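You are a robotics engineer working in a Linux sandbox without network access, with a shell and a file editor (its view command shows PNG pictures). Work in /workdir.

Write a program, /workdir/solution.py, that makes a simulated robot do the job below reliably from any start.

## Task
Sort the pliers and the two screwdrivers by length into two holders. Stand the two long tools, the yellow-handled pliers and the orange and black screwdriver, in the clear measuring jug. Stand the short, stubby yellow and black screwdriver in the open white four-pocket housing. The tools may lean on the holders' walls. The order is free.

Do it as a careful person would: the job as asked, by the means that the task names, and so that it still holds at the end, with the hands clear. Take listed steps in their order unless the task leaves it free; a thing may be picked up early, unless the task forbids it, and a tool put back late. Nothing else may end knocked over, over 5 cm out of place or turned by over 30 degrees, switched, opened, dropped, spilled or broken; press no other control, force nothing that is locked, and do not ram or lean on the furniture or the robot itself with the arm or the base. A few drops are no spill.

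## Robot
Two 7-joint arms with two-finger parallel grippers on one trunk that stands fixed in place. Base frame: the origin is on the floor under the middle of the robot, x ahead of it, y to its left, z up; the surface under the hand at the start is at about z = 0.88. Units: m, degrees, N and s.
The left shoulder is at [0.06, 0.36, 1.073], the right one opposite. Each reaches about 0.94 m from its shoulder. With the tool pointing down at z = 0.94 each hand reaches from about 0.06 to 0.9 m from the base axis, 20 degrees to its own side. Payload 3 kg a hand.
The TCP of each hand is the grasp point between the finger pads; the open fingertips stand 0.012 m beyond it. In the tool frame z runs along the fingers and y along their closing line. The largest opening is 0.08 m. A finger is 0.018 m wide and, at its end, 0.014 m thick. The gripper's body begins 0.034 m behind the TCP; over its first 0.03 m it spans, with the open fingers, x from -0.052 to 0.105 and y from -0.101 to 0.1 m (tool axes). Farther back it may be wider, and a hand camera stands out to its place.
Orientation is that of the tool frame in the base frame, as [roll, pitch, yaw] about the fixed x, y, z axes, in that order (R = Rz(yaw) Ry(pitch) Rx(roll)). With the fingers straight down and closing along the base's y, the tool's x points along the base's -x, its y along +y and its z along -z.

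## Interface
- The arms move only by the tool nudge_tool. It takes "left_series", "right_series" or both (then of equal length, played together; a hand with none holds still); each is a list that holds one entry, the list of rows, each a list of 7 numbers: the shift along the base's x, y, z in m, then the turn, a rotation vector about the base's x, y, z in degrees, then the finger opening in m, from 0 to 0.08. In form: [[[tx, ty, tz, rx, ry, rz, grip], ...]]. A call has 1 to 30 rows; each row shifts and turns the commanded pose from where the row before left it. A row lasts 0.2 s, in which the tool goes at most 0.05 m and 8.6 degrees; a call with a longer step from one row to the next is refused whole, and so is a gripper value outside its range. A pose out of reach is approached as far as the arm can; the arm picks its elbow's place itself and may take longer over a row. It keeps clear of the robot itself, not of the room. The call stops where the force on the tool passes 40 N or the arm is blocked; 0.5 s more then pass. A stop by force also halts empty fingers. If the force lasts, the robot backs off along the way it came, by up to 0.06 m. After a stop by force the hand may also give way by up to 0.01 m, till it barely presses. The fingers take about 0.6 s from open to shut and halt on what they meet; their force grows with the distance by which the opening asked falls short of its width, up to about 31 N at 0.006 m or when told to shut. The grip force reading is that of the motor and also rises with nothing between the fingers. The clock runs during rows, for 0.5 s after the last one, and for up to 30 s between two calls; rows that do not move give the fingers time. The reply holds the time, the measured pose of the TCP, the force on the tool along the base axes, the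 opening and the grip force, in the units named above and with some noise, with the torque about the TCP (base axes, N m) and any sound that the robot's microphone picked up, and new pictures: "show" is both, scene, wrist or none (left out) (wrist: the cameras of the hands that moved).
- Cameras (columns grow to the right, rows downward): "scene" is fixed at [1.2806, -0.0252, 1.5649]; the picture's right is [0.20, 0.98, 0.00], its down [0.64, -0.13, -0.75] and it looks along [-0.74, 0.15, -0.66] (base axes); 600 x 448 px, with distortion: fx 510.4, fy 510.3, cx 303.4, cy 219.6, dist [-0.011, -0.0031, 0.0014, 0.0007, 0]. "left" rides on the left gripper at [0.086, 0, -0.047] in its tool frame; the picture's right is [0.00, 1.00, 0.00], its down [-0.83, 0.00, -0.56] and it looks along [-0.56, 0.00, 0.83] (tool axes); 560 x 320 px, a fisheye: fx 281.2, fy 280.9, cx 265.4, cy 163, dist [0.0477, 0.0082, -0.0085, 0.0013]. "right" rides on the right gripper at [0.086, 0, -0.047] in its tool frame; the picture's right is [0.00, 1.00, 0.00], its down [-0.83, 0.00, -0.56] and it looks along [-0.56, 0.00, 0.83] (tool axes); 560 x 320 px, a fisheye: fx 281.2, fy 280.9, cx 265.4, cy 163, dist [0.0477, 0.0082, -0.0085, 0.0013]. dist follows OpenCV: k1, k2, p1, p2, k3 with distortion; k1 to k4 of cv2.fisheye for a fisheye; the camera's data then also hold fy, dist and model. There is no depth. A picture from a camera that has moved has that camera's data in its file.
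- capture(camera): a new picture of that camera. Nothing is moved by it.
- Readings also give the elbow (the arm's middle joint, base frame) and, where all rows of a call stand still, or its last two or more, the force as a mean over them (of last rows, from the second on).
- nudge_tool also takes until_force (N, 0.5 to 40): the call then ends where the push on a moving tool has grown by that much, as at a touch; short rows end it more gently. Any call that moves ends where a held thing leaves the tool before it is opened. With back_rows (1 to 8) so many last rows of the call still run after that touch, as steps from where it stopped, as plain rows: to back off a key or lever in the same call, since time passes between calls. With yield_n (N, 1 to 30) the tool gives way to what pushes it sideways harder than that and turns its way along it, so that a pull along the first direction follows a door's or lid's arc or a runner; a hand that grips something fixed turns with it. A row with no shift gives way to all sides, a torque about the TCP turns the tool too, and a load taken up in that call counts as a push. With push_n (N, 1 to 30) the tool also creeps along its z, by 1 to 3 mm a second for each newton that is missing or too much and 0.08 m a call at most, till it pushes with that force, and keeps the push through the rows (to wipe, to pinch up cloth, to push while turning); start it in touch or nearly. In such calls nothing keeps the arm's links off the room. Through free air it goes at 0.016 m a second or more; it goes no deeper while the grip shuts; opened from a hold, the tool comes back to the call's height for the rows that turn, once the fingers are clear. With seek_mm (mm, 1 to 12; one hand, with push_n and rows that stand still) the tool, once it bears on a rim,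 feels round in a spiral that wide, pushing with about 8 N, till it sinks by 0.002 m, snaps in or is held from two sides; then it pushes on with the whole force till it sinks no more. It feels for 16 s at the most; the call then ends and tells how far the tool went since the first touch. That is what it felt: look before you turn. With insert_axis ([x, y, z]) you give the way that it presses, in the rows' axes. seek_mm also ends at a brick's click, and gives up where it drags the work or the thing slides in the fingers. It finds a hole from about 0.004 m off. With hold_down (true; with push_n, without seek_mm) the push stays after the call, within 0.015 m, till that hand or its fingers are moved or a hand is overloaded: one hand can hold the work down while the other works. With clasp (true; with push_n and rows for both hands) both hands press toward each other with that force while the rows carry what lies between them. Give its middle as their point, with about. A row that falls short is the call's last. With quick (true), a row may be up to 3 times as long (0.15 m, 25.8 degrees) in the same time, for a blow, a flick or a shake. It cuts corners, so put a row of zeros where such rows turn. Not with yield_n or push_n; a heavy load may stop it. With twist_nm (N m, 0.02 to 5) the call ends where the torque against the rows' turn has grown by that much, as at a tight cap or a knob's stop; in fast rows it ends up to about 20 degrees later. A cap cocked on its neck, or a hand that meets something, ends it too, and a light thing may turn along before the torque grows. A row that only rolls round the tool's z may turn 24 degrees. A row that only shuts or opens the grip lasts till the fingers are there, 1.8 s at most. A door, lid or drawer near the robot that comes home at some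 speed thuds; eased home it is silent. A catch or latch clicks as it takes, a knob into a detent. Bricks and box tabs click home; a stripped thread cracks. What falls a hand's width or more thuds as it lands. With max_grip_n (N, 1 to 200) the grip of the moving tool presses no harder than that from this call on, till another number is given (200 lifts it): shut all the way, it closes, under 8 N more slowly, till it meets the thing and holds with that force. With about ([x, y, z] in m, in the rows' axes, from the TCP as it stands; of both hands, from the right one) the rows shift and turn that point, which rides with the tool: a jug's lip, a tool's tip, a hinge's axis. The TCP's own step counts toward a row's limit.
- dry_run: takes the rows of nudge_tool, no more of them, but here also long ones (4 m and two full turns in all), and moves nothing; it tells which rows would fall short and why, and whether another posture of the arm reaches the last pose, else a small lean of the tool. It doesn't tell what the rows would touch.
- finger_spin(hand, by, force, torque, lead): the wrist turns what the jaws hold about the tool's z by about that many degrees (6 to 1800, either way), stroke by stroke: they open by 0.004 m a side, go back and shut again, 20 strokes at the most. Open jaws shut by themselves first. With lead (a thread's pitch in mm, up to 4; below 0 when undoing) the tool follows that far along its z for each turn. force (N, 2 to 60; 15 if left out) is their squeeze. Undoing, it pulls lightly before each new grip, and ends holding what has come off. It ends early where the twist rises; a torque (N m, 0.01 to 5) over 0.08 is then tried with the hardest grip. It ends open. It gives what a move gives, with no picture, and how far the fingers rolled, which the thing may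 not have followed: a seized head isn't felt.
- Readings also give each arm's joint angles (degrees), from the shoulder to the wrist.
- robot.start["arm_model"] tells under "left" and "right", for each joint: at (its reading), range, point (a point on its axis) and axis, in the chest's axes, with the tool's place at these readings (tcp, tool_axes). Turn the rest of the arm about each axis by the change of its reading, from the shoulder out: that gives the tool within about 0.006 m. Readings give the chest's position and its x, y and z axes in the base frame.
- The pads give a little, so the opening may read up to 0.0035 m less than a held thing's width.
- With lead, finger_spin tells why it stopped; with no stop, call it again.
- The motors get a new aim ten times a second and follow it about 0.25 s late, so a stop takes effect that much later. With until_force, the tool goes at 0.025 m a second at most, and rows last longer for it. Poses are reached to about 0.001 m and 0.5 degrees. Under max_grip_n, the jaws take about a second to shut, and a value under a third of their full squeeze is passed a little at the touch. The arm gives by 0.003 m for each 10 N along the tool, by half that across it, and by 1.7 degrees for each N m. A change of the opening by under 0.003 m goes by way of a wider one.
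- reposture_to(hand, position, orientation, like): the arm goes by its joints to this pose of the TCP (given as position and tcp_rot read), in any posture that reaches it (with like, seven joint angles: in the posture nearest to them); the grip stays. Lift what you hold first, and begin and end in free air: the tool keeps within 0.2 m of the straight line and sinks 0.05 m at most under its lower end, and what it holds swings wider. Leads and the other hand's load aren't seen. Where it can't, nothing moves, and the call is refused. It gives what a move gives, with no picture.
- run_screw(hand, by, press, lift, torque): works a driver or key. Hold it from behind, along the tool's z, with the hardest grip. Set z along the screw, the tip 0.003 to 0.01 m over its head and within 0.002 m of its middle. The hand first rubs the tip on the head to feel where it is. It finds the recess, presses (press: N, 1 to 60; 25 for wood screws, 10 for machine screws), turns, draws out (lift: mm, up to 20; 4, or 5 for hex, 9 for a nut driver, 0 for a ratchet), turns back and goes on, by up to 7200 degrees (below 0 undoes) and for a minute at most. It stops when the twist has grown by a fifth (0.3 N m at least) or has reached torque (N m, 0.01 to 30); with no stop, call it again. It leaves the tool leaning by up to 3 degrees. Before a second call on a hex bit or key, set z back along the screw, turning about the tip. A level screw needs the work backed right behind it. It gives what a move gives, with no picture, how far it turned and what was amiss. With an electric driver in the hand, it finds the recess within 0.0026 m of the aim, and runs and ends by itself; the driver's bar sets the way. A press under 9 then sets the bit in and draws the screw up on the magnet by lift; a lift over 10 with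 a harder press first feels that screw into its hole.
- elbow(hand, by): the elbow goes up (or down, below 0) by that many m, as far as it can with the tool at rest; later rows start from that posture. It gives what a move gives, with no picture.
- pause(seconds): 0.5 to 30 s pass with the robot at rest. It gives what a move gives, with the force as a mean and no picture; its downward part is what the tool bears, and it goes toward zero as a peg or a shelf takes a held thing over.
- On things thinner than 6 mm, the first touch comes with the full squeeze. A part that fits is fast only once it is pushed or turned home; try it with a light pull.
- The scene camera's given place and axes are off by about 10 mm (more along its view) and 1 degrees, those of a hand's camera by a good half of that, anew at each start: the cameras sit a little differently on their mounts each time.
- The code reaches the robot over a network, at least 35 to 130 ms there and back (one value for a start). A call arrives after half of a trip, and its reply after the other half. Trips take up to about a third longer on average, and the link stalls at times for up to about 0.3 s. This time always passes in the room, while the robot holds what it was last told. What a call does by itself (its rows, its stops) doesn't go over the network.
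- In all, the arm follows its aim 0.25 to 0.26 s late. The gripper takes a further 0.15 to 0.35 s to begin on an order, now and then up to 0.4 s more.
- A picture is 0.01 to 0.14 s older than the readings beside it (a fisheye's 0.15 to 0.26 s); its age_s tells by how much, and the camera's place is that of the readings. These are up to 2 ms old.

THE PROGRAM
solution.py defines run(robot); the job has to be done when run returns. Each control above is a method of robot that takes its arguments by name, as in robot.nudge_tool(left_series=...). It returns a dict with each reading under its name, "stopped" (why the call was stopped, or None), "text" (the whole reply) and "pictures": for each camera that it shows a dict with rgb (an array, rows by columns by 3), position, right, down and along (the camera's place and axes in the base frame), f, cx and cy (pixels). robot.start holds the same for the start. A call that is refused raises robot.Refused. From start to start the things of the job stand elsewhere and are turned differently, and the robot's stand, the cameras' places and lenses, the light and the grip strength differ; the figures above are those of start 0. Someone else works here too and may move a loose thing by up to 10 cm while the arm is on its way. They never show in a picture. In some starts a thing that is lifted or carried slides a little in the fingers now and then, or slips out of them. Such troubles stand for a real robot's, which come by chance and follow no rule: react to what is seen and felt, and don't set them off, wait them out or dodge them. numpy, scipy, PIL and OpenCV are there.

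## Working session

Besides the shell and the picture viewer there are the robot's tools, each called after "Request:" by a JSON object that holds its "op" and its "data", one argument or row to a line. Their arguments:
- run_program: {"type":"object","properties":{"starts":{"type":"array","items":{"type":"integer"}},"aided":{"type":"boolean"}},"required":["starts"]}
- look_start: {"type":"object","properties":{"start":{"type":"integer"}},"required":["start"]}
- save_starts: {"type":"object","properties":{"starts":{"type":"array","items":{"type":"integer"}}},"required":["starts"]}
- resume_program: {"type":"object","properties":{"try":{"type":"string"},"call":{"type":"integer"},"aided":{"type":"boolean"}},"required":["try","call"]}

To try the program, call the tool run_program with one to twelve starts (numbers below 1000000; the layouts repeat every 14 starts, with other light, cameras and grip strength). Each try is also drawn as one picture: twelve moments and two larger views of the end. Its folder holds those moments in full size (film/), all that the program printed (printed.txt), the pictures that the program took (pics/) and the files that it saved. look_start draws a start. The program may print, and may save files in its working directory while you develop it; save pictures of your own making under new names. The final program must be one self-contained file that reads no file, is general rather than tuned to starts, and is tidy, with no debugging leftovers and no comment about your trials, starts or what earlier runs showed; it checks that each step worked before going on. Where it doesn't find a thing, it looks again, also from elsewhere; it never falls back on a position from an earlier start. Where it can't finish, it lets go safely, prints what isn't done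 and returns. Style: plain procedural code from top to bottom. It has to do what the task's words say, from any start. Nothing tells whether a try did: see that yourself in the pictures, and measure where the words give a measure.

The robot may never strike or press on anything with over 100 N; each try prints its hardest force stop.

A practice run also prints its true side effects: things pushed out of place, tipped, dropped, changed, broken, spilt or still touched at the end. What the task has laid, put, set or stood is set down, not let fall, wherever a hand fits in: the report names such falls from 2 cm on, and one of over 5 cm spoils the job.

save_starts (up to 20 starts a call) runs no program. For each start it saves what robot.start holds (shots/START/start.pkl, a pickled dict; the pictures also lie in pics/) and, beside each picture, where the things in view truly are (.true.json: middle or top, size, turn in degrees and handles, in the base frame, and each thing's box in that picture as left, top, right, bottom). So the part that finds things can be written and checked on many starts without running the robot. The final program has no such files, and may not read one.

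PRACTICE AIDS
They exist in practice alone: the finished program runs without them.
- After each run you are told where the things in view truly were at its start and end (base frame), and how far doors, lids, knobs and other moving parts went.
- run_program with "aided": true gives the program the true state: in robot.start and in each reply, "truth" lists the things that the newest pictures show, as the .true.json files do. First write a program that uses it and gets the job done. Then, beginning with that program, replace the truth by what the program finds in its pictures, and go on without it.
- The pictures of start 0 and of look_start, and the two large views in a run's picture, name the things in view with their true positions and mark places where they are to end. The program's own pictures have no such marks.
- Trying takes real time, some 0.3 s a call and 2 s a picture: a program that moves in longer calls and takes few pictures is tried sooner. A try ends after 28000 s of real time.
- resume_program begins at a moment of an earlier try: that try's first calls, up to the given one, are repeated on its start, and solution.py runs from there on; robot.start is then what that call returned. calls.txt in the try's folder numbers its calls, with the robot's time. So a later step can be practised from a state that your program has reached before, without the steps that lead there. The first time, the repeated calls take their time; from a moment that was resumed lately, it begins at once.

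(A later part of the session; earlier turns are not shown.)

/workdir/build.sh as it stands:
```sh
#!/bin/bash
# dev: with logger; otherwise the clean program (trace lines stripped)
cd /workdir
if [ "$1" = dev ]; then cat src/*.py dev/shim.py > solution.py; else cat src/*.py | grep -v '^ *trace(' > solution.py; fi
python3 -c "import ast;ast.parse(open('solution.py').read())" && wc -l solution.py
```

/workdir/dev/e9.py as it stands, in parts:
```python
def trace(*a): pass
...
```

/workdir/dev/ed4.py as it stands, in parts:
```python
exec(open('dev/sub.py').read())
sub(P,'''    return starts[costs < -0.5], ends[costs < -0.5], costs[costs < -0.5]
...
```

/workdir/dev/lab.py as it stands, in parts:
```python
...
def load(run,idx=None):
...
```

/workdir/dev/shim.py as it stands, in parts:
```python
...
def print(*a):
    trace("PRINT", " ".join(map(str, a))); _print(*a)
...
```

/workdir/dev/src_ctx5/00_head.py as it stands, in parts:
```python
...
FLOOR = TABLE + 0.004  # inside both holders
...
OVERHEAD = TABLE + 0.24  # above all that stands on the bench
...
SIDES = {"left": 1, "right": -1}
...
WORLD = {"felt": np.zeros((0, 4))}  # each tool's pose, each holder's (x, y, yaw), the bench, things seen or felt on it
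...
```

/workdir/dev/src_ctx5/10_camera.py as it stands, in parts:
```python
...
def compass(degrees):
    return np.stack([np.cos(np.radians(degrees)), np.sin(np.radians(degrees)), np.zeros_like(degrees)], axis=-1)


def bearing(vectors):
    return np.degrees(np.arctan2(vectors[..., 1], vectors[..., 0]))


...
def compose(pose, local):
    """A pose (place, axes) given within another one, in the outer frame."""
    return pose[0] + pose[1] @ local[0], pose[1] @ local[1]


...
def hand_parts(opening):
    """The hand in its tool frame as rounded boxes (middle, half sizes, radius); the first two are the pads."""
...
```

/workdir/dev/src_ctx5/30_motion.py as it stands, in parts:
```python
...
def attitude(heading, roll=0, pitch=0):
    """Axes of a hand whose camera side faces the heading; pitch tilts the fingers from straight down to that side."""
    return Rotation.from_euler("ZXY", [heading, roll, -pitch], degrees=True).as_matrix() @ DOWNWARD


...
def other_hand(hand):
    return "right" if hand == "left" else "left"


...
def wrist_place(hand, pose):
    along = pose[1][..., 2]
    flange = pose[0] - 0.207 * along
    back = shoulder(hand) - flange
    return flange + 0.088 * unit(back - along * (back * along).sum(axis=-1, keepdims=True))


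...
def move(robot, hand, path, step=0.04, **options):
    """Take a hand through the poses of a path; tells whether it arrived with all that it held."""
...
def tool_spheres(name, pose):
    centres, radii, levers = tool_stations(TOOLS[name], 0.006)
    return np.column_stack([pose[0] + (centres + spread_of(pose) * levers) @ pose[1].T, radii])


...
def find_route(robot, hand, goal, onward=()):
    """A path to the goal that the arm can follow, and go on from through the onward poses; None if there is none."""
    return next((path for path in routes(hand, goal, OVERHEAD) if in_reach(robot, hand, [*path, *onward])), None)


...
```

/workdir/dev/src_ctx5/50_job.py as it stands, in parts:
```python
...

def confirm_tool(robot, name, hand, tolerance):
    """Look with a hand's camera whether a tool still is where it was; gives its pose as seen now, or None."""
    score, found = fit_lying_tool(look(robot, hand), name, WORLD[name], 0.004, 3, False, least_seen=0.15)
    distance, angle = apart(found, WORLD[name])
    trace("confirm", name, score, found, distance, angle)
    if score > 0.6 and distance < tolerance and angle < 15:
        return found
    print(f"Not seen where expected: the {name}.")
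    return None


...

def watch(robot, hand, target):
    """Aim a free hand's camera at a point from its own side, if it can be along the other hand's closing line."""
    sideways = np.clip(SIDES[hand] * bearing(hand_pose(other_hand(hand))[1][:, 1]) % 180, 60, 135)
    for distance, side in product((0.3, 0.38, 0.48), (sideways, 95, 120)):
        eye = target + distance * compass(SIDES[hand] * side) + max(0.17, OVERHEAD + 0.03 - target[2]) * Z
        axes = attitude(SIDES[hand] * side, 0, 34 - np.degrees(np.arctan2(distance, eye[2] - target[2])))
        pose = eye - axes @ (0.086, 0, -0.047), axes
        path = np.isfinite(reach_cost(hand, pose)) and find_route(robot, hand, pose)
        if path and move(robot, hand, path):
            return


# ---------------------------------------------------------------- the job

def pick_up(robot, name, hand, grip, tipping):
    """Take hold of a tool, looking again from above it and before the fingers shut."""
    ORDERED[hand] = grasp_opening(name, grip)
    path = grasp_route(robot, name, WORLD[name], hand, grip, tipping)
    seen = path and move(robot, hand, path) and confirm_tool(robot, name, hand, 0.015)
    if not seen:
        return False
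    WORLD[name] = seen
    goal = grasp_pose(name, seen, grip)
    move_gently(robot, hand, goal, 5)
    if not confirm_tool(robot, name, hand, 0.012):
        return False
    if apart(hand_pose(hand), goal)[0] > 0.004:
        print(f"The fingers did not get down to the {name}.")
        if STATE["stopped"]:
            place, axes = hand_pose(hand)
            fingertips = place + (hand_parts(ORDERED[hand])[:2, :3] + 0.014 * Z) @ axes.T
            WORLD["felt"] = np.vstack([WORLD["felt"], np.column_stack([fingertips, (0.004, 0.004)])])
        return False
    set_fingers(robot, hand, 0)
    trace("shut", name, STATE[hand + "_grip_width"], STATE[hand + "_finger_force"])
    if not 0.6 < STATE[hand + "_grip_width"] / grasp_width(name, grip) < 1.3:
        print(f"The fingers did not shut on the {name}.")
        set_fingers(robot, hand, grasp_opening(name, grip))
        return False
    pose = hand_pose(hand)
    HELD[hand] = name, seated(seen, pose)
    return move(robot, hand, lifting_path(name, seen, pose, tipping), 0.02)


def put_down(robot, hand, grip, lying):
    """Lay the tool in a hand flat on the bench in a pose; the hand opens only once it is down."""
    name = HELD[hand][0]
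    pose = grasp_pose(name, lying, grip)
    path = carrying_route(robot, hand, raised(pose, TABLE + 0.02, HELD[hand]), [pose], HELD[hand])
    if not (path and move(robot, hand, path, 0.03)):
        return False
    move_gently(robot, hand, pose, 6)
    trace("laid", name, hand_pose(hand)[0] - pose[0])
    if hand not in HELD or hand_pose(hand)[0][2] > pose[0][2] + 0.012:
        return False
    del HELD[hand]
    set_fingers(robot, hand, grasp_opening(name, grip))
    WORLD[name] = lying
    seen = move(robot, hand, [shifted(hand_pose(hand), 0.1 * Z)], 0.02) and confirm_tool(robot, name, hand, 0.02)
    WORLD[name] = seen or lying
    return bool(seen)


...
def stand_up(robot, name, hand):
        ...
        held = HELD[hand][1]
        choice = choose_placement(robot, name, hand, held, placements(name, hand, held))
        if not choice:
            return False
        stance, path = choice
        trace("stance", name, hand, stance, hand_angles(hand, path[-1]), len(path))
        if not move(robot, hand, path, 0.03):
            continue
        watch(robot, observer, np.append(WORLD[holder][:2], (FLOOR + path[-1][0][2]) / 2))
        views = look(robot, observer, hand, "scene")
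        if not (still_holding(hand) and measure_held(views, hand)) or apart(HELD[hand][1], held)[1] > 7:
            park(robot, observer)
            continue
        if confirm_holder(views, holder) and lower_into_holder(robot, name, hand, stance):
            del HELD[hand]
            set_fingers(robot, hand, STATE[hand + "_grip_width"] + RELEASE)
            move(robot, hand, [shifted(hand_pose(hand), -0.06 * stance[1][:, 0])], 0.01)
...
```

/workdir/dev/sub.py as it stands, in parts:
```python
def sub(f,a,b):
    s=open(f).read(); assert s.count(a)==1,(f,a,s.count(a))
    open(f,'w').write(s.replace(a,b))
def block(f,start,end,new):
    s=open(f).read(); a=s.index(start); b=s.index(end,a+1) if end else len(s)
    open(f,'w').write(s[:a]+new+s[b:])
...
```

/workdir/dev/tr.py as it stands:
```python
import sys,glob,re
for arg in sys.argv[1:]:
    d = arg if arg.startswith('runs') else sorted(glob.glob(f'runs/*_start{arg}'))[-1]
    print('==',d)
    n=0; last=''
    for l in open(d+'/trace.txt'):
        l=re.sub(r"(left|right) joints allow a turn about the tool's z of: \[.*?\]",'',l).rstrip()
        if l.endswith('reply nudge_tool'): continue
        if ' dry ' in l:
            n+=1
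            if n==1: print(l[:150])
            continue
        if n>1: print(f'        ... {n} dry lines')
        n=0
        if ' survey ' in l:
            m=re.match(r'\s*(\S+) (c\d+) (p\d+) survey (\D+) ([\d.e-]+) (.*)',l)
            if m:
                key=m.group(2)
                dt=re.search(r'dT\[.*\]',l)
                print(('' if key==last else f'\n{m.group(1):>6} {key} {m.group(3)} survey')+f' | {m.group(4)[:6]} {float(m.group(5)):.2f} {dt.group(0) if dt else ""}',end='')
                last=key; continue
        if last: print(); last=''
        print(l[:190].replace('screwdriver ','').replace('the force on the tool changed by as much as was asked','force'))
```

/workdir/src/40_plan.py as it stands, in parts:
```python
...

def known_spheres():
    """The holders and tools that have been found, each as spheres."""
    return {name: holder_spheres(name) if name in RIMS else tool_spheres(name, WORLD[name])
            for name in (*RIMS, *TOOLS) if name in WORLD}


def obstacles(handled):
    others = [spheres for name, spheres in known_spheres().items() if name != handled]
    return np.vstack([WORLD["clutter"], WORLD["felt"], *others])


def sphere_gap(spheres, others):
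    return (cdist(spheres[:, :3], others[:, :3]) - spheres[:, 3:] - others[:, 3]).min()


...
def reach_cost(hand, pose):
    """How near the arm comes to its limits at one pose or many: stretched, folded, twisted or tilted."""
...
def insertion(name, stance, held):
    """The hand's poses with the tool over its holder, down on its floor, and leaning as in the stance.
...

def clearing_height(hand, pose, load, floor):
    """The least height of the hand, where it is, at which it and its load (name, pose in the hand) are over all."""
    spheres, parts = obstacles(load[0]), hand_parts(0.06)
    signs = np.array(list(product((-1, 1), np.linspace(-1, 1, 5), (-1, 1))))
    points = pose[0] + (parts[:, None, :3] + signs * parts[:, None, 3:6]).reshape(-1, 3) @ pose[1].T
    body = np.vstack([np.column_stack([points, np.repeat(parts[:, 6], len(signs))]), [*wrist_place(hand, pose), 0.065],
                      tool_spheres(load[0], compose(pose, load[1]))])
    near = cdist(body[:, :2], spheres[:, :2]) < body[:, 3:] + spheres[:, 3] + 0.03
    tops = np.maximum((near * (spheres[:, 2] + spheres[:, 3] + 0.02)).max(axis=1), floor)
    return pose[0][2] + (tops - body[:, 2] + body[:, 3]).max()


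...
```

View /workdir/dev/m0.png

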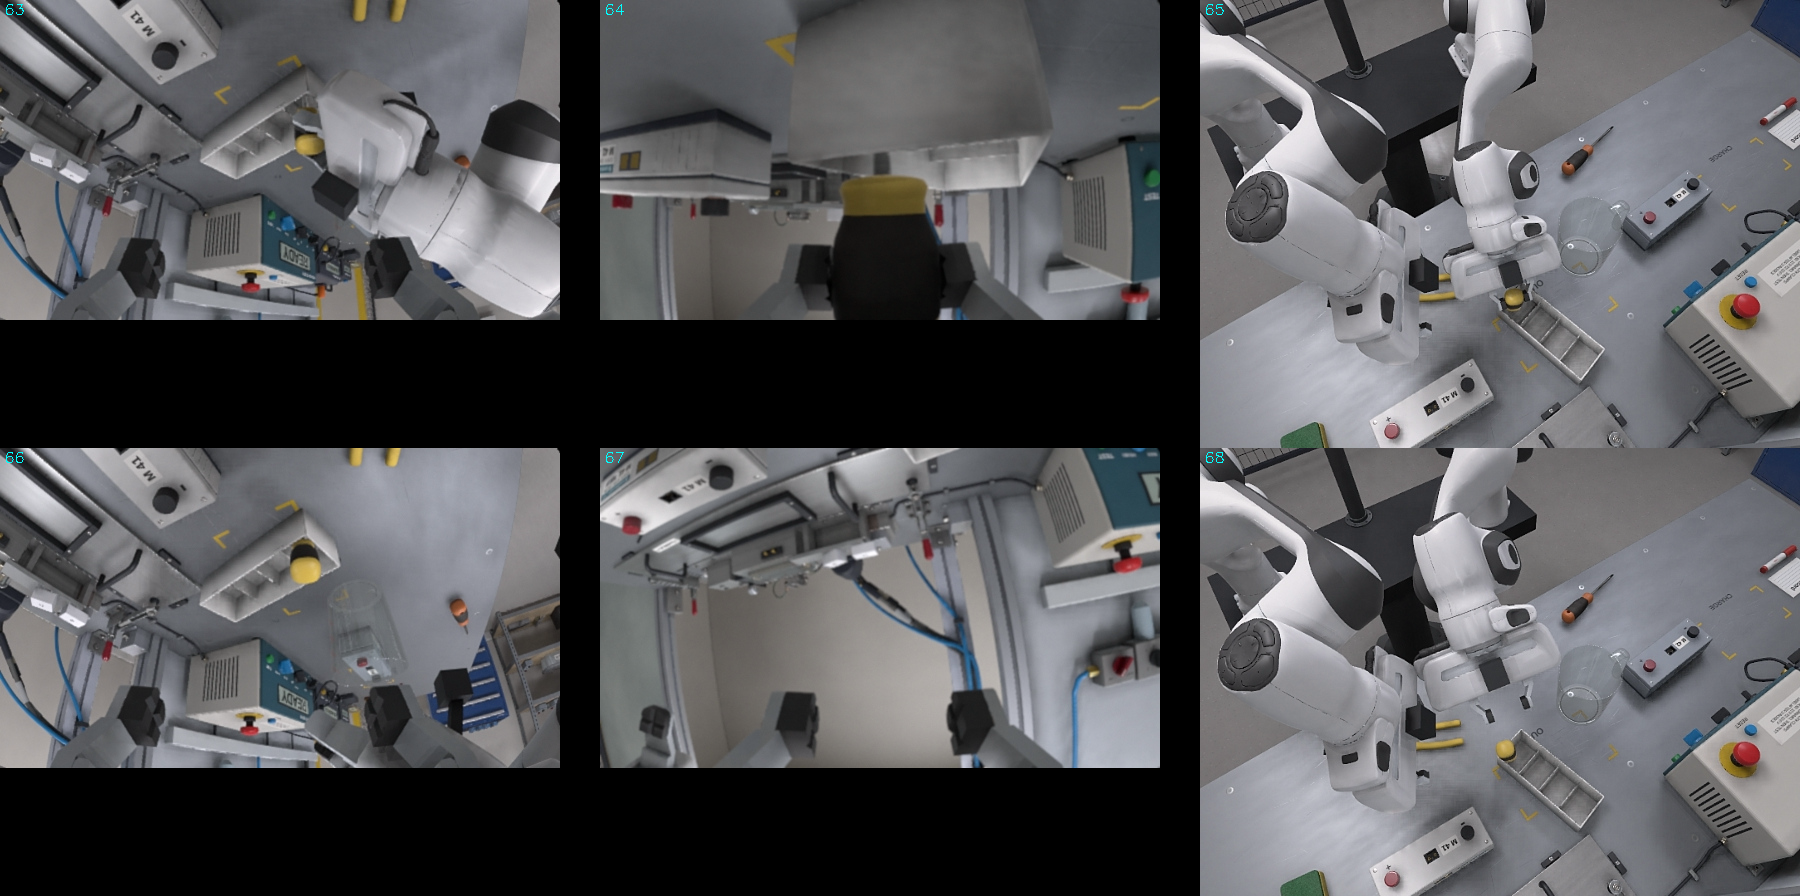

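```bash
cd /workdir && cat dev/sub.py && python3 - <<'E'
exec(open('dev/sub.py').read())
sub(P,'''def clearing_height(hand, pose, load, floor):
    """The least height of the hand, where it is, at which it and its load (name, pose in the hand) are over all."""
    spheres, parts = obstacles(load[0]), hand_parts(0.06)
    signs = np.array(list(product((-1, 1), np.linspace(-1, 1, 5), (-1, 1))))
    points = pose[0] + (parts[:, None, :3] + signs * parts[:, None, 3:6]).reshape(-1, 3) @ pose[1].T
    body = np.vstack([np.column_stack([points, np.repeat(parts[:, 6], len(signs))]), [*wrist_place(hand, pose), 0.065],
                      tool_spheres(load[0], compose(pose, load[1]))])
''','''def clearing_height(hand, pose, load, floor):
    """The least height of the hand, where it is, at which it and its load (name, pose in the hand) are over all."""
    spheres = obstacles(load[0])
    body = np.vstack([hand_spheres(hand, pose), tool_spheres(load[0], compose(pose, load[1]))])
''')
sub(P,'''def known_spheres():''','''def hand_spheres(hand, pose):
    """Spheres along the edges of a hand, and one for its wrist."""
    parts, signs = hand_parts(0.06), np.array(list(product((-1, 1), np.linspace(-1, 1, 5), (-1, 1))))
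    points = pose[0] + (parts[:, None, :3] + signs * parts[:, None, 3:6]).reshape(-1, 3) @ pose[1].T
    return np.vstack([np.column_stack([points, np.repeat(parts[:, 6], len(signs))]), [*wrist_place(hand, pose), 0.065]])


def known_spheres():''')
block(J,'def watch(robot','# ---------------------------------------------------------------- the job','''def watch(robot, hand, target, working):
    """Aim a free hand's camera at a point from its own side, along the other hand's closing line if it can.

    It keeps out of the room over and under the poses at which the other hand will be working.
    """
    flat = np.array([1, 1, 0, 1])
    taken = np.vstack([hand_spheres(other_hand(hand), pose) for pose in working]) * flat
    sideways = np.clip(SIDES[hand] * bearing(working[0][1][:, 1]) % 180, 60, 135)
    for distance, side in product((0.3, 0.34, 0.38, 0.43, 0.48), (sideways, 95, 120)):
        eye = target + distance * compass(SIDES[hand] * side) + max(0.17, OVERHEAD + 0.03 - target[2]) * Z
        axes = attitude(SIDES[hand] * side, 0, 34 - np.degrees(np.arctan2(distance, eye[2] - target[2])))
        pose = eye - axes @ (0.086, 0, -0.047), axes
        if np.isfinite(reach_cost(hand, pose)) and sphere_gap(hand_spheres(hand, pose) * flat, taken) > 0.045:
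            path = find_route(robot, hand, pose)
            trace("watch", distance, side)
            if path and move(robot, hand, path):
                return


''')
sub(J,'''watch(robot, observer, np.append(WORLD[holder][:2], (FLOOR + path[-1][0][2]) / 2))''','''watch(robot, observer, np.append(WORLD[holder][:2], (FLOOR + path[-1][0][2]) / 2), insertion(name, stance, held))''')
E
sed -n '/^def watch/,/^def pick_up/p' src/50_job.py; for s in 55 56 57; do python3 dev/tr.py $s | grep -v "reply nudge\|^$" | cut -c1-170; done
```

```text
def sub(f,a,b):
    s=open(f).read(); assert s.count(a)==1,(f,a,s.count(a))
    open(f,'w').write(s.replace(a,b))
def block(f,start,end,new):
    s=open(f).read(); a=s.index(start); b=s.index(end,a+1) if end else len(s)
    open(f,'w').write(s[:a]+new+s[b:])
H,C,F,M,P,J=['/workdir/src/'+n for n in('00_head.py','10_camera.py','20_find.py','30_motion.py','40_plan.py','50_job.py')]
def watch(robot, hand, target, working):
    """Aim a free hand's camera at a point from its own side, along the other hand's closing line if it can.

    It keeps out of the room over and under the poses at which the other hand will be working.
    """
    flat = np.array([1, 1, 0, 1])
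    taken = np.vstack([hand_spheres(other_hand(hand), pose) for pose in working]) * flat
    sideways = np.clip(SIDES[hand] * bearing(working[0][1][:, 1]) % 180, 60, 135)
    for distance, side in product((0.3, 0.34, 0.38, 0.43, 0.48), (sideways, 95, 120)):
        eye = target + distance * compass(SIDES[hand] * side) + max(0.17, OVERHEAD + 0.03 - target[2]) * Z
        axes = attitude(SIDES[hand] * side, 0, 34 - np.degrees(np.arctan2(distance, eye[2] - target[2])))
        pose = eye - axes @ (0.086, 0, -0.047), axes
        if np.isfinite(reach_cost(hand, pose)) and sphere_gap(hand_spheres(hand, pose) * flat, taken) > 0.045:
            path = find_route(robot, hand, pose)
            trace("watch", distance, side)
            if path and move(robot, hand, path):
                return


# ---------------------------------------------------------------- the job

def pick_up(robot, name, hand, grip, tipping):
== runs/027_start55
  53.4 c35 p13 survey | housin 0.57  | jug 0.33  | stubby 1.48 dT[ 0 -1 -4] | pliers 1.06 dT[-7  3  0] | long s 1.32 dT[ 2  1 -4]
  53.4 c35 p13 ways stubby ((0 l 0.018 45) (0 r 0.018 45) (0.2 l 0.018 36) (0.2 r 0.018 36))
  53.4 c37 p13 way stubby (left (0.018 0 0 45) None)
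  71.4 c41 p14 confirm stubby 1.715 [0.5713 0.1458 0.8975 yaw 47.2 inc 7.0] 0.0006681 0.02526  dT[-1 -2 -4]
  76.8 c44 p15 confirm stubby 1.86 [0.5692 0.1454 0.8975 yaw 45.1 inc 7.0] 0.002114 2.065  dT[-2 -3 -4]
  78.7 c45 p15 shut stubby 0.0355 31.8
  81.8 c47 p15 stance stubby left [0.7267 0.0183 0.9781 yaw -45.0 inc 82.0] (172.4 3.147e-11 -37.9) 24
  92.1 c54 p18 held stubby 1.227 [0.7414 0.0084 1.0411 yaw 174.4 inc 87.8] [0.7377 0.0089 1.0397 yaw -97.6 inc 89.9] 0.9842 0.002415 2.158  dT[ 6 -1  3] dE[ 4 -1  1] Tinc
  92.1 c54 p18 holder housing 0.4389 [ 0.752  -0.07   90.0034] 0.001586  T[0.75, -0.07] 90.0
  98.2 c58 p18 lowered stubby [ 0.     -0.0001  0.0083] False
  98.2 c61 p21 holder housing 0.2965 [ 0.751  -0.07   90.0029] 0.000691  T[0.75, -0.07] 90.0
 100.1 c62 p21 touch stubby [ 0.0002 -0.0002  0.0018]
 103.6 c63 p21 leant stubby [-0.0001 -0.0002 -0.    ] (-0.1 -0.58 1.9)
 109.1 c69 p24 standing stubby 1.303 [0.7107 0.0287 0.9632 yaw -30.7 inc 56.5] True  dT[3 3 0] Tinc 67
 117.9 c74 p24 reply reposture_to
 119.5 c74 p24 ways pliers ((4.2 l 0.022 45) (4.6 l 0.017 45) (4.7 l 0.022 36) (4.8 l 0.022 26))
 119.5 c78 p24 way pliers (right (0.04 180 0 -12) [0.6059 0.1047 0.8880 yaw 48.5 inc -0.0])
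 127.1 c81 p25 confirm pliers 1.093 [0.6232 -0.2272 0.8880 yaw 78.6 inc -0.0] 0.001131 0.04732  dT[-8  3  0]
 132.6 c84 p26 confirm pliers 0.8324 [0.6222 -0.2357 0.8880 yaw 79.1 inc -0.0] 0.008534 0.4634  dT[-9 -6  0]
 134.9 c85 p26 shut pliers 0.0546 31.7
 144.1 c91 p26 laid pliers [-0.0003 -0.0003 -0.0001]
 148.0 c94 p27 confirm pliers 1.088 [0.6054 0.1047 0.8880 yaw 48.4 inc -0.0] 0.0005307 0.09555  dT[-5  6  0]
 154.3 c98 p27 reply reposture_to
 155.3 c98 p27 ways pliers ((4.2 l 0.017 36) (4.4 l 0.017 45) (4.5 l 0.022 45) (4.5 l 0.022 36))
 155.3 c100 p27 way pliers (left (0.017 0 0 36) None)
 164.9 c104 p28 confirm pliers 1.101 [0.6058 0.1037 0.8880 yaw 48.4 inc -0.0] 0.001076 0.01916  dT[-5  5  0]
 170.3 c107 p29 confirm pliers 1.08 [0.6061 0.1035 0.8880 yaw 48.8 inc -0.0] 0.0003666 0.372  dT[-5  6  0]
 172.1 c108 p29 shut pliers 0.0541 32.2
 176.1 c110 p29 stance pliers left [0.9019 0.1458 1.0558 yaw 157.3 inc 83.2] (155.7 0.1953 -47) 21
 187.4 c117 p32 held pliers 0.8748 [0.9239 0.1385 1.2113 yaw 157.0 inc 82.1] [0.9215 0.1396 1.2120 yaw 157.3 inc 83.1] 0.8117 0.001217 1.044  dT[-2 -6  0] dE[-3 -5  0] Ti
 187.4 c117 p32 holder jug 0.2481 [  0.8911   0.1523 467.8749] 0.00211  T[0.889, 0.148] -14.0
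 196.3 c120 p32 lowered pliers [ 0.0009 -0.0005  0.008 ] False
 196.3 c123 p35 holder jug 0.2039 [  0.8891   0.1503 335.2298] 0.002721  T[0.889, 0.148] -14.0
 198.5 c124 p35 touch pliers [0.0005 0.001  0.0003]
 203.6 c130 p38 standing pliers 0.835 [0.9275 0.1376 1.0502 yaw 168.2 inc 73.9 sp 8.8] True  dT[ -3 -11   1] Tinc 74
 213.3 c134 p38 ways long ((1.5 l 0.028 45) (1.8 l 0.028 36) (3 l 0.028 26) (5 r 0.028 45))
 213.3 c138 p38 way long (left (0.05 180 -9 0) [0.6611 0.2121 0.8965 yaw -103.9 inc 3.3])
 220.9 c142 p39 confirm long 1.439 [0.6656 0.4584 0.8965 yaw -101.4 inc 3.3] 0.00157 0.5352  dT[-1  1 -4]
 226.3 c145 p40 confirm long 0.9964 [0.6669 0.4599 0.8965 yaw -102.6 inc 3.3] 0.002005 1.203  dT[-1  3 -4]
 228.4 c146 p40 shut long 0.0335 31.7
 230.7 c147 p40 PRINT Slipped out of the left hand: the long screwdriver.
 283.2 c181 p53 survey | housin 0.51  | jug 0.24  | stubby 0.98 dT[3 2 2] | pliers 0.95 dT[ -4 -13   1] | long s 1.42 dT[-2  3 -2]
 283.2 c181 p53 ways long ((1.8 l 0.028 45) (2 l 0.028 36) (3 l 0.028 26) (4.5 r 0.028 45))
 283.2 c185 p53 way long (left (0.05 0 9 0) [0.6412 0.2462 0.8965 yaw -105.7 inc 3.3])
 299.6 c188 p54 confirm long 1.164 [0.6879 0.4582 0.8965 yaw -104.5 inc 3.3] 0.002184 0.1516  dT[-3  5 -2]
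 304.9 c191 p55 confirm long 1.163 [0.6915 0.4592 0.8965 yaw -105.9 inc 3.3] 0.003708 1.408  dT[-1  6 -2]
 306.9 c192 p55 shut long 0.0291 32.2
 313.2 c196 p55 laid long [-0.0005 -0.0004 -0.0001]
 316.7 c199 p56 confirm long 1.175 [0.6425 0.2450 0.8965 yaw -106.8 inc 3.3] 0.001742 1.072  dT[-3  5 -2]
 320.8 c201 p56 ways long ((2 l 0.028 45) (2.2 l 0.028 36) (2.8 l 0.028 26) (4.6 r 0.028 45))
 320.8 c203 p56 way long (left (0.028 0 0 45) None)
 326.4 c206 p57 confirm long 1.577 [0.6424 0.2434 0.8965 yaw -107.1 inc 3.3] 0.001587 0.3259  dT[-4  3 -2]
 331.9 c209 p58 confirm long 1.101 [0.6457 0.2432 0.8965 yaw -108.7 inc 3.3] 0.003295 1.634  dT[-3  4 -2]
 333.8 c210 p58 shut long 0.0292 32
 337.0 c212 p58 stance long left [0.8537 0.1687 1.0852 yaw 1.8 inc 80.5] (152.3 -4.706 -49.74) 21
 347.8 c219 p61 held long 1.165 [0.8200 0.1688 1.2730 yaw -0.8 inc 79.2] [0.8221 0.1678 1.2721 yaw 2.3 inc 80.2] 1.061 0.001246 1.166  dT[3 3 4] dE[3 3 3] Tinc 81
 347.8 c219 p61 holder jug 0.1848 [  0.8904   0.1436 265.5057] 0.00562  T[0.889, 0.147] -14.0
 357.1 c221 p61 lowered long [-0.0009 -0.0005  0.0076] False
 357.1 c224 p64 holder jug 0.1629 [  0.8887   0.1424 341.5284] 0.007339  T[0.889, 0.147] -14.0
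 359.2 c225 p64 touch long [ 0.     -0.0004  0.0021]
 364.3 c231 p67 standing long 0.9071 [0.8243 0.1651 1.0767 yaw -0.2 inc 70.8] True  dT[ 3  7 -1] Tinc 74
 420.5 c266 p80 survey | housin 0.51  | jug 0.23  | stubby 0.99 dT[4 2 1] | pliers 0.79 dT[  1 -13   3] | long s 0.67 dT[4 3 0]
 420.5 c266 p80 PRINT Done: stand the stubby in the housing.
 420.5 c266 p80 PRINT Done: stand the pliers in the jug.
 420.5 c266 p80 PRINT Done: stand the long in the jug.
 420.5 c266 p80 end 613.9
== runs/027_start56
  53.9 c35 p13 survey | housin 0.54  | jug 0.38  | stubby 1.38 dT[-2  0 -4] | pliers 1.05 dT[ 0 -8  0] | long s 1.33 dT[ 1 -1 -4]
  53.9 c35 p13 ways stubby ((0 l 0.018 45) (0 r 0.018 45) (0.2 l 0.018 36) (0.2 r 0.018 36))
  53.9 c37 p13 way stubby (right (0.018 0 0 45) None)
  71.6 c41 p14 confirm stubby 1.852 [0.4884 0.1591 0.8975 yaw -36.1 inc 7.0] 0.0009229 0.002559  dT[-3 -1 -4]
  77.2 c44 p15 confirm stubby 1.974 [0.4864 0.1609 0.8975 yaw -36.5 inc 7.0] 0.002611 0.4174  dT[-5  1 -4]
  79.1 c45 p15 shut stubby 0.0352 37.9
  82.3 c47 p15 stance stubby right [0.6996 0.0201 0.9781 yaw 42.9 inc 82.0] (194.5 -2.467e-11 -38.1) 25
  92.9 c54 p18 held stubby 1.166 [0.7033 0.0285 1.0412 yaw 9.7 inc 89.1] [0.7066 0.0294 1.0389 yaw -75.5 inc 89.9] 0.8887 0.003543 0.9108  dT[2 2 4] dE[5 2 1] Tinc 82
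  92.9 c54 p18 holder housing 0.3609 [  0.7881   0.0409 177.7889] 0.0002003  T[0.789, 0.041] 178.0
  97.1 c56 p18 lowered stubby [ 0.0005 -0.      0.0086] False
  97.1 c59 p21 holder housing 0.2495 [  0.788    0.0402 178.1567] 0.0005468  T[0.789, 0.041] 178.0
  99.0 c60 p21 touch stubby [0.0008 0.0003 0.0023]
 102.6 c61 p21 leant stubby [-0.0003 -0.0003  0.0001] (0.66 -0.06 1.82)
 107.8 c67 p24 standing stubby 1.168 [0.6955 0.0094 0.9768 yaw 39.8 inc 77.6] True  dT[ 3 -6 -1] Tinc 88
 116.8 c71 p24 ways pliers ((2.3 l 0.022 45) (2.4 l 0.022 36) (2.7 l 0.017 45) (2.9 l 0.017 36))
 116.8 c75 p24 way pliers (right (0.075 180 0 0) [0.5678 0.0058 0.8880 yaw 85.6 inc -0.0])
 130.6 c79 p25 confirm pliers 1.09 [0.7315 -0.1892 0.8880 yaw -163.3 inc -0.0] 0.0004089 0.3665  dT[ 0 -8  0]
 136.0 c82 p26 confirm pliers 1.051 [0.7324 -0.1899 0.8880 yaw -163.3 inc -0.0 sp 0.6] 0.001128 0.07442  dT[ 1 -9  0]
 137.9 c83 p26 shut pliers 0.051 38.3
 147.7 c89 p26 laid pliers [ 0.0001 -0.      0.    ]
 151.2 c92 p27 confirm pliers 1.093 [0.5668 0.0042 0.8880 yaw 85.8 inc -0.0] 0.001998 0.1693  dT[-9  1  0]
 157.4 c96 p27 reply reposture_to
 162.6 c96 p27 ways pliers ((2.3 l 0.022 45) (2.3 l 0.022 36) (2.7 l 0.017 45) (2.9 l 0.017 36))
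 162.6 c98 p27 way pliers (left (0.022 0 0 36) None)
 172.1 c102 p28 confirm pliers 1.1 [0.5681 0.0037 0.8880 yaw 85.6 inc -0.0] 0.001419 0.1908  dT[-7  1  0]
 177.5 c105 p29 confirm pliers 1.111 [0.5676 0.0034 0.8880 yaw 85.3 inc -0.0] 0.0006644 0.2511  dT[-7  1  0]
 179.4 c106 p29 shut pliers 0.0541 38
 183.4 c108 p29 stance pliers left [0.7156 0.2312 1.0548 yaw -124.9 inc 80.8] (229.1 0.977 -44.36) 27
 196.1 c115 p32 held pliers 0.9636 [0.7303 0.2513 1.2109 yaw -125.7 inc 80.3] [0.7305 0.2516 1.2114 yaw -125.3 inc 80.9] 0.9423 0.001259 0.5726  dT[ 5 -7  0] dE[ 6 -6  0]
 196.1 c115 p32 holder jug 0.2535 [  0.7023   0.2144 293.1519] 0.001381  T[0.705, 0.215] -63.0
 205.3 c118 p32 lowered pliers [0.0013 0.0019 0.0075] False
 205.3 c121 p35 holder jug 0.1858 [  0.7005   0.214  626.896 ] 0.003097  T[0.705, 0.215] -63.0
 207.3 c122 p35 touch pliers [0.0003 0.0007 0.0009]
 212.3 c128 p38 standing pliers 0.81 [0.7297 0.2475 1.0493 yaw -121.2 inc 72.9 sp 8.1] True  dT[ 10 -10   2] Tinc 74
 221.2 c132 p38 ways long ((1.3 r 0.028 45) (1.8 l 0.028 36) (1.9 l 0.028 26) (2 r 0.028 36))
 221.2 c136 p38 way long (left (0.09 0 0 0) [0.6007 0.4339 0.8965 yaw -104.5 inc 3.3])
 227.8 c139 p39 confirm long 1.174 [0.7124 0.3837 0.8965 yaw 136.3 inc 3.3] 0.001648 0.6971  dT[ 0  0 -4]
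 233.1 c142 p40 confirm long 0.8863 [0.7124 0.3989 0.8965 yaw 143.3 inc 3.3] 0.01522 6.912  dT[-8  6 -4]
 233.1 c142 p40 PRINT Not seen where expected: the long screwdriver.
 284.2 c175 p53 survey | housin 0.47  | jug 0.28  | stubby 0.86 dT[  7 -12  -2] | pliers 0.92 dT[ 10 -10   1] | long s 1.35 dT[ 0  0 -4]
 284.2 c175 p53 ways long ((1.5 r 0.028 45) (1.9 l 0.028 26) (2.2 r 0.028 36) (2.3 l 0.028 36))
 284.2 c179 p53 way long (left (0.05 25 0 0) [0.6038 -0.1045 0.8965 yaw 118.5 inc 3.3])
 300.9 c182 p54 confirm long 1.084 [0.7140 0.3824 0.8965 yaw 136.5 inc 3.3] 0.001954 0.7719  dT[ 1 -2 -4]
 306.4 c185 p55 confirm long 1.049 [0.7129 0.3800 0.8965 yaw 134.0 inc 3.3] 0.002586 2.456  dT[ 3 -1 -4]
 308.5 c186 p55 shut long 0.0326 37.4
 320.1 c192 p55 laid long [ 0.0003 -0.0007 -0.0004]
 323.8 c195 p56 confirm long 0.8779 [0.6117 -0.1053 0.8965 yaw 130.7 inc 3.3] 0.007923 12.16  dT[ 3  0 -4]
 329.7 c198 p56 ways long ((1.3 r 0.028 45) (1.9 l 0.028 26) (2 r 0.028 36) (2 l 0.028 36))
 329.7 c200 p56 way long (right (0.028 0 0 45) None)
 336.4 c203 p57 confirm long 1.594 [0.6182 -0.1003 0.8965 yaw 137.0 inc 3.3] 0.008218 6.329  dT[ 2 -3 -4]
 342.1 c206 p58 confirm long 1.045 [0.6161 -0.1016 0.8965 yaw 134.7 inc 3.3] 0.00244 2.316  dT[ 2 -1 -4]
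 344.0 c207 p58 shut long 0.0326 37.9
 347.1 c209 p58 stance long right [0.6913 0.1738 1.0852 yaw 105.8 inc 80.6] (202.5 -9.377 -43) 17
 357.1 c216 p61 held long 1.348 [0.6970 0.1434 1.2706 yaw 101.0 inc 80.5] [0.6988 0.1443 1.2701 yaw 103.7 inc 80.6] 1.276 0.001273 0.4521  dT[4 0 3] dE[5 0 3] Tinc 80
 357.1 c216 p61 holder jug 0.1999 [  0.7016   0.2156 506.1022] 0.004091  T[0.706, 0.215] -63.0
 367.4 c219 p61 lowered long [ 0.0002 -0.0011  0.0082] False
 367.4 c222 p64 holder jug 0.1644 [  0.7031   0.2144 444.209 ] 0.00219  T[0.706, 0.215] -63.0
 369.4 c223 p64 touch long [-0.0003 -0.0001  0.0028]
 374.2 c229 p67 standing long 1.071 [0.7557 0.1908 1.0630 yaw 162.9 inc 61.3] True  dT[ 1 -5 -1] Tinc 58
 431.8 c265 p80 survey | housin 0.46  | jug 0.23  | stubby 0.86 dT[  7 -12  -1] | pliers 0.67 dT[11 -9  2] | long s 1.01 dT[ 4 -5  2]
 431.8 c265 p80 PRINT Done: stand the stubby in the housing.
 431.8 c265 p80 PRINT Done: stand the pliers in the jug.
 431.8 c265 p80 PRINT Done: stand the long in the jug.
 431.8 c265 p80 end 628.7
== runs/027_start57
  53.7 c35 p13 survey | housin 0.54  | jug 0.40  | stubby 1.61 dT[-1  1 -4] | pliers 1.05 dT[ 6 -3  0] | long s 1.46 dT[-3  0 -4]
  53.7 c35 p13 ways stubby ((0 l 0.018 45) (0 r 0.018 45) (0.2 l 0.018 36) (0.2 r 0.018 36))
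  53.7 c37 p13 way stubby (right (0.018 0 0 45) None)
  72.5 c41 p14 confirm stubby 1.937 [0.5127 0.1428 0.8975 yaw -28.7 inc 7.0] 0.00235 1.26  dT[-2  0 -4]
  78.0 c44 p15 confirm stubby 0 [0.5133 0.1426 0.8975 yaw -28.3 inc 7.0] 0.0006161 0.4434  dT[-22  97  -4]
  78.0 c44 p15 PRINT Not seen where expected: the stubby screwdriver.
 133.3 c78 p28 survey | housin 0.56  | jug 0.40  | stubby 1.62 dT[-1  1 -4] | pliers 1.05 dT[ 7 -4  0] | long s 1.45 dT[-2  0 -4]
 133.3 c78 p28 ways stubby ((0 l 0.018 45) (0 r 0.018 45) (0.2 l 0.018 36) (0.2 r 0.018 36))
 133.3 c80 p28 way stubby (left (0.018 0 0 45) None)
 151.9 c84 p29 confirm stubby 1.787 [0.5276 0.0240 0.8975 yaw -0.9 inc 7.0] 0.001766 0.3731  dT[-2  0 -4]
 157.4 c87 p30 confirm stubby 1.994 [0.5258 0.0241 0.8975 yaw -0.2 inc 7.0] 0.001835 0.713  dT[-4  1 -4]
 159.5 c88 p30 shut stubby 0.0355 29.4
 162.7 c90 p30 stance stubby left [0.6702 -0.0315 0.9781 yaw -8.2 inc 82.0] (168 -3.384e-12 -38.3) 31
 174.5 c97 p33 held stubby 1.568 [0.6847 -0.0335 1.0392 yaw 170.8 inc 87.2] [0.6847 -0.0335 1.0398 yaw -134.8 inc 89.8] 1.108 0.00231 2.664  dT[ 3 -1  2] dE[ 6 -2  2] Tin
 174.5 c97 p33 holder housing 0.4089 [  0.7421  -0.0877 126.8948] 0.0004049  T[0.742, -0.088] 127.0
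 179.8 c100 p33 lowered stubby [0.0002 0.0003 0.0083] False
 179.8 c103 p36 holder housing 0.279 [  0.7421  -0.0875 126.8654] 0.0003368  T[0.742, -0.088] 127.0
 181.6 c104 p36 touch stubby [0.0003 0.0005 0.0031]
 185.2 c105 p36 leant stubby [-0.0003 -0.0001  0.0002] (0.37 -0.14 1.44)
 190.4 c111 p39 standing stubby 0.7539 [0.6692 -0.0285 0.9774 yaw -66.7 inc 79.5] True  dT[ 1 -5  0] Tinc 90
 199.2 c116 p39 reply reposture_to
 201.3 c116 p39 ways pliers ((2.2 l 0.022 45) (2.7 l 0.022 36) (2.8 l 0.017 45) (2.8 l 0.017 36))
 201.3 c120 p39 way pliers (right (0.075 0 0 0) [0.5737 0.1298 0.8880 yaw -119.6 inc -0.0])
 211.4 c123 p40 confirm pliers 1.053 [0.5981 -0.0473 0.8880 yaw -110.0 inc -0.0] 0.003121 0.523  dT[ 4 -6  0]
 216.9 c126 p41 confirm pliers 1.097 [0.5981 -0.0475 0.8880 yaw -110.1 inc -0.0] 0.0001851 0.1018  dT[ 3 -6  0]
 218.8 c127 p41 shut pliers 0.0508 28.6
 226.1 c132 p41 laid pliers [-0.0002 -0.      0.0003]
 229.7 c135 p42 confirm pliers 1.055 [0.5712 0.1311 0.8880 yaw -118.9 inc -0.0] 0.002763 0.6957  dT[ 3 -6  0]
 235.8 c138 p42 ways pliers ((2.4 l 0.022 45) (2.5 l 0.022 36) (2.6 l 0.017 45) (2.8 l 0.017 36))
 235.8 c140 p42 way pliers (left (0.022 0 0 45) None)
 244.8 c143 p43 confirm pliers 1.102 [0.5728 0.1338 0.8880 yaw -118.4 inc -0.0] 0.00316 0.4246  dT[ 6 -3  0]
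 250.3 c146 p44 confirm pliers 1.111 [0.5739 0.1335 0.8880 yaw -119.1 inc -0.0] 0.001207 0.64  dT[ 6 -3  0]
 252.4 c147 p44 shut pliers 0.0541 28.6
 256.4 c149 p44 stance pliers left [0.7825 0.0898 1.0565 yaw 153.0 inc 85.8] (151.8 0.08774 -41.15) 19
 267.3 c156 p47 held pliers 1.001 [0.7907 0.0847 1.2129 yaw 154.0 inc 86.2] [0.7917 0.0841 1.2129 yaw 153.9 inc 86.1] 0.977 0.0009308 0.1512  dT[-4 -6  1] dE[-4 -6  1] Ti
 267.3 c156 p47 holder jug 0.305 [ 0.7708  0.1024 97.3247] 0.002899  T[0.77, 0.1] 90.0
 276.4 c159 p47 lowered pliers [ 0.0005 -0.0003  0.0078] False
 276.4 c162 p50 holder jug 0.2343 [ 0.7707  0.1024 93.3643] 0.002936  T[0.77, 0.1] 90.0
 278.6 c163 p50 touch pliers [0.     0.0004 0.0002]
 283.4 c169 p53 standing pliers 0.8758 [0.7969 0.0905 1.0552 yaw 158.4 inc 81.7 sp 7.6] True  dT[-10 -11   2] Tinc 79
 292.5 c173 p53 ways long ((0.9 l 0.028 45) (1 r 0.028 45) (1.2 l 0.028 36) (1.8 r 0.028 36))
 292.5 c177 p53 way long (left (0.05 0 0 0) [0.5513 0.1260 0.8965 yaw 50.3 inc 3.3])
 303.8 c181 p54 confirm long 1.131 [0.4698 0.2968 0.8965 yaw -3.2 inc 3.3] 0.001162 0.1027  dT[-4  0 -4]
 308.4 c183 p55 confirm long 1.043 [0.4685 0.2956 0.8965 yaw -2.9 inc 3.3] 0.001755 0.3676  dT[-5 -1 -4]
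 310.3 c184 p55 shut long 0.0328 29.3
 317.4 c189 p55 laid long [-0.     -0.0002  0.0008]
 321.0 c192 p56 confirm long 1.115 [0.5515 0.1281 0.8965 yaw 50.0 inc 3.3] 0.002112 0.3464  dT[-2 -2 -4]
 327.4 c195 p56 ways long ((1 l 0.028 45) (1.3 r 0.028 45) (1.3 l 0.028 36) (1.8 r 0.028 36))
 327.4 c197 p56 way long (left (0.028 0 0 45) None)
 335.6 c201 p57 confirm long 1.529 [0.5516 0.1279 0.8965 yaw 49.5 inc 3.3] 0.0002931 0.4536  dT[-1 -3 -4]
 340.2 c203 p58 confirm long 1.043 [0.5533 0.1266 0.8965 yaw 51.1 inc 3.3] 0.002157 1.591  dT[-2 -2 -4]
 342.1 c204 p58 shut long 0.0326 28.8
 345.3 c206 p58 stance long left [0.7900 0.1422 1.0830 yaw -126.4 inc 77.3] (173.9 11 -35.62) 24
 356.8 c213 p61 held long 1.369 [0.8154 0.1779 1.2763 yaw -126.2 inc 77.3] [0.8165 0.1776 1.2755 yaw -125.7 inc 77.4] 1.242 0.001542 0.1326  dT[4 1 3] dE[6 1 2] Tinc 75
 356.8 c213 p61 holder jug 0.2729 [ 0.7677  0.1003 92.5147] 0.001013  T[0.77, 0.1] 90.0
 367.6 c216 p61 lowered long [0.001  0.0022 0.0075] False
 367.6 c219 p64 holder jug 0.1782 [ 0.7688  0.1018 96.5051] 0.001455  T[0.77, 0.1] 90.0
 369.5 c220 p64 touch long [-0.0005  0.0003  0.0029]
 374.2 c226 p67 standing long 1.131 [0.8017 0.1087 1.0804 yaw 160.3 inc 74.3] True  dT[ 7 10  8] Tinc 56
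 431.0 c261 p80 survey | housin 0.47  | jug 0.27  | stubby 0.90 dT[0 4 0] | pliers 0.74 dT[ -9 -15   1] | long s 1.11 dT[ 3  3 -2]
 431.0 c261 p80 PRINT Done: stand the stubby in the housing.
 431.0 c261 p80 PRINT Done: stand the pliers in the jug.
 431.0 c261 p80 PRINT Done: stand the long in the jug.
 431.0 c261 p80 end 618.2
```

```bash
cd /workdir && python3 - <<'E'
exec(open('dev/sub.py').read())
sub(J,'def confirm_tool(robot, name, hand, tolerance):','def confirm_tool(robot, name, hand):')
sub(J,'if score > 0.6 and distance < tolerance and angle < 15:','if score > 0.6 and distance < 0.018 and angle < 15:')
sub(J,'confirm_tool(robot, name, hand, 0.015)','confirm_tool(robot, name, hand)')
sub(J,'confirm_tool(robot, name, hand, 0.012)','confirm_tool(robot, name, hand)')
sub(J,'confirm_tool(robot, name, hand, 0.02)','confirm_tool(robot, name, hand)')
E
cat > dev/br.py <<'E'
"""Brief: only surprises, per run directory (args: run number)."""
import sys,glob,re
for run in sys.argv[1:]:
  for d in sorted(glob.glob(f'runs/{int(run):03d}_start*'),key=lambda s:int(s.split('start')[1])):
    out=[];low=[];t=0;stops=''
    try: lines=open(d+'/trace.txt').read().split('\n')
    except Exception:
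        print(d,open(d+'/printed.txt').read().replace('\n',' | ')[:400]); continue
    for l in lines:
        m=re.match(r'\s*(\S+) (c\d+) (p\d+) (\S+) (.*)',l)
        if not m:
            if l.strip(): out.append(l[:150])
            continue
        t,c,p,k,r=m.groups(); r=r.replace(' screwdriver','')
        if k=='PRINT' and not r.startswith('Done'): out.append(f'{c}{p} {r[:46]}')
        if k in('SHORT','REFUSED'): out.append(f'{c}{p} {k} {r[:40]}')
        if k=='push': out.append(f'{c}{p} push {r[:14]}')
        if 'passed its limit' in r or 'blocked' in r: out.append(f'{c}{p} STOP '+r[r.find('stopped in'):][:60])
        if k=='watch' and not r.startswith('0.3 '): low.append('w'+r.split()[0])
        if k in('survey','standing','held'):
            n,s=r.split()[:2]; s=float(s)
            if s<(0.22 if n in('jug','housing') else 0.62): low.append(f'{p}:{k[:4]}-{n[:4]} {s:.2f}')
        if k=='holder':
            n,s=r.split()[:2]; dist=float(re.search(r'\] (\S+)',r).group(1))
            if float(s)<0.15 or dist>0.007: low.append(f'{p}:hold-{n[:4]} {float(s):.2f}/{dist*1000:.0f}')
    s=int(d.split('start')[1])
    print(f'{s} (L{s%14}) {t}s:',' ; '.join(out),'||',' '.join(low))
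E
python3 dev/br.py 27; ./build.sh dev
```

```text
55 (L13) 420.5s: c147p40 Slipped out of the left hand: the long. || p64:hold-jug 0.16/7
56 (L0) 431.8s: c142p40 Not seen where expected: the long. || 
57 (L1) 431.0s: c44p15 Not seen where expected: the stubby. || 
58 (L2) 562.3s: c48p15 Slipped out of the left hand: the stubby. ; c92p30 Not seen where expected: the stubby. ; c140p45 Slipped out of the left hand: the stubby. ; c204p66 STOP stopped in row 5 (right hand): the force on the tool passed  || p107:surv-plie 0.58
59 (L3) 380.1s:  || p62:surv-plie 0.55
60 (L4) 301.6s:  || p62:surv-plie 0.58
61 (L5) 355.2s: c113p32 Shifted in the fingers: the pliers. || p65:surv-plie 0.59
62 (L6) 403.3s: c82p26 Not seen where expected: the pliers. || 
1490 solution.py
```

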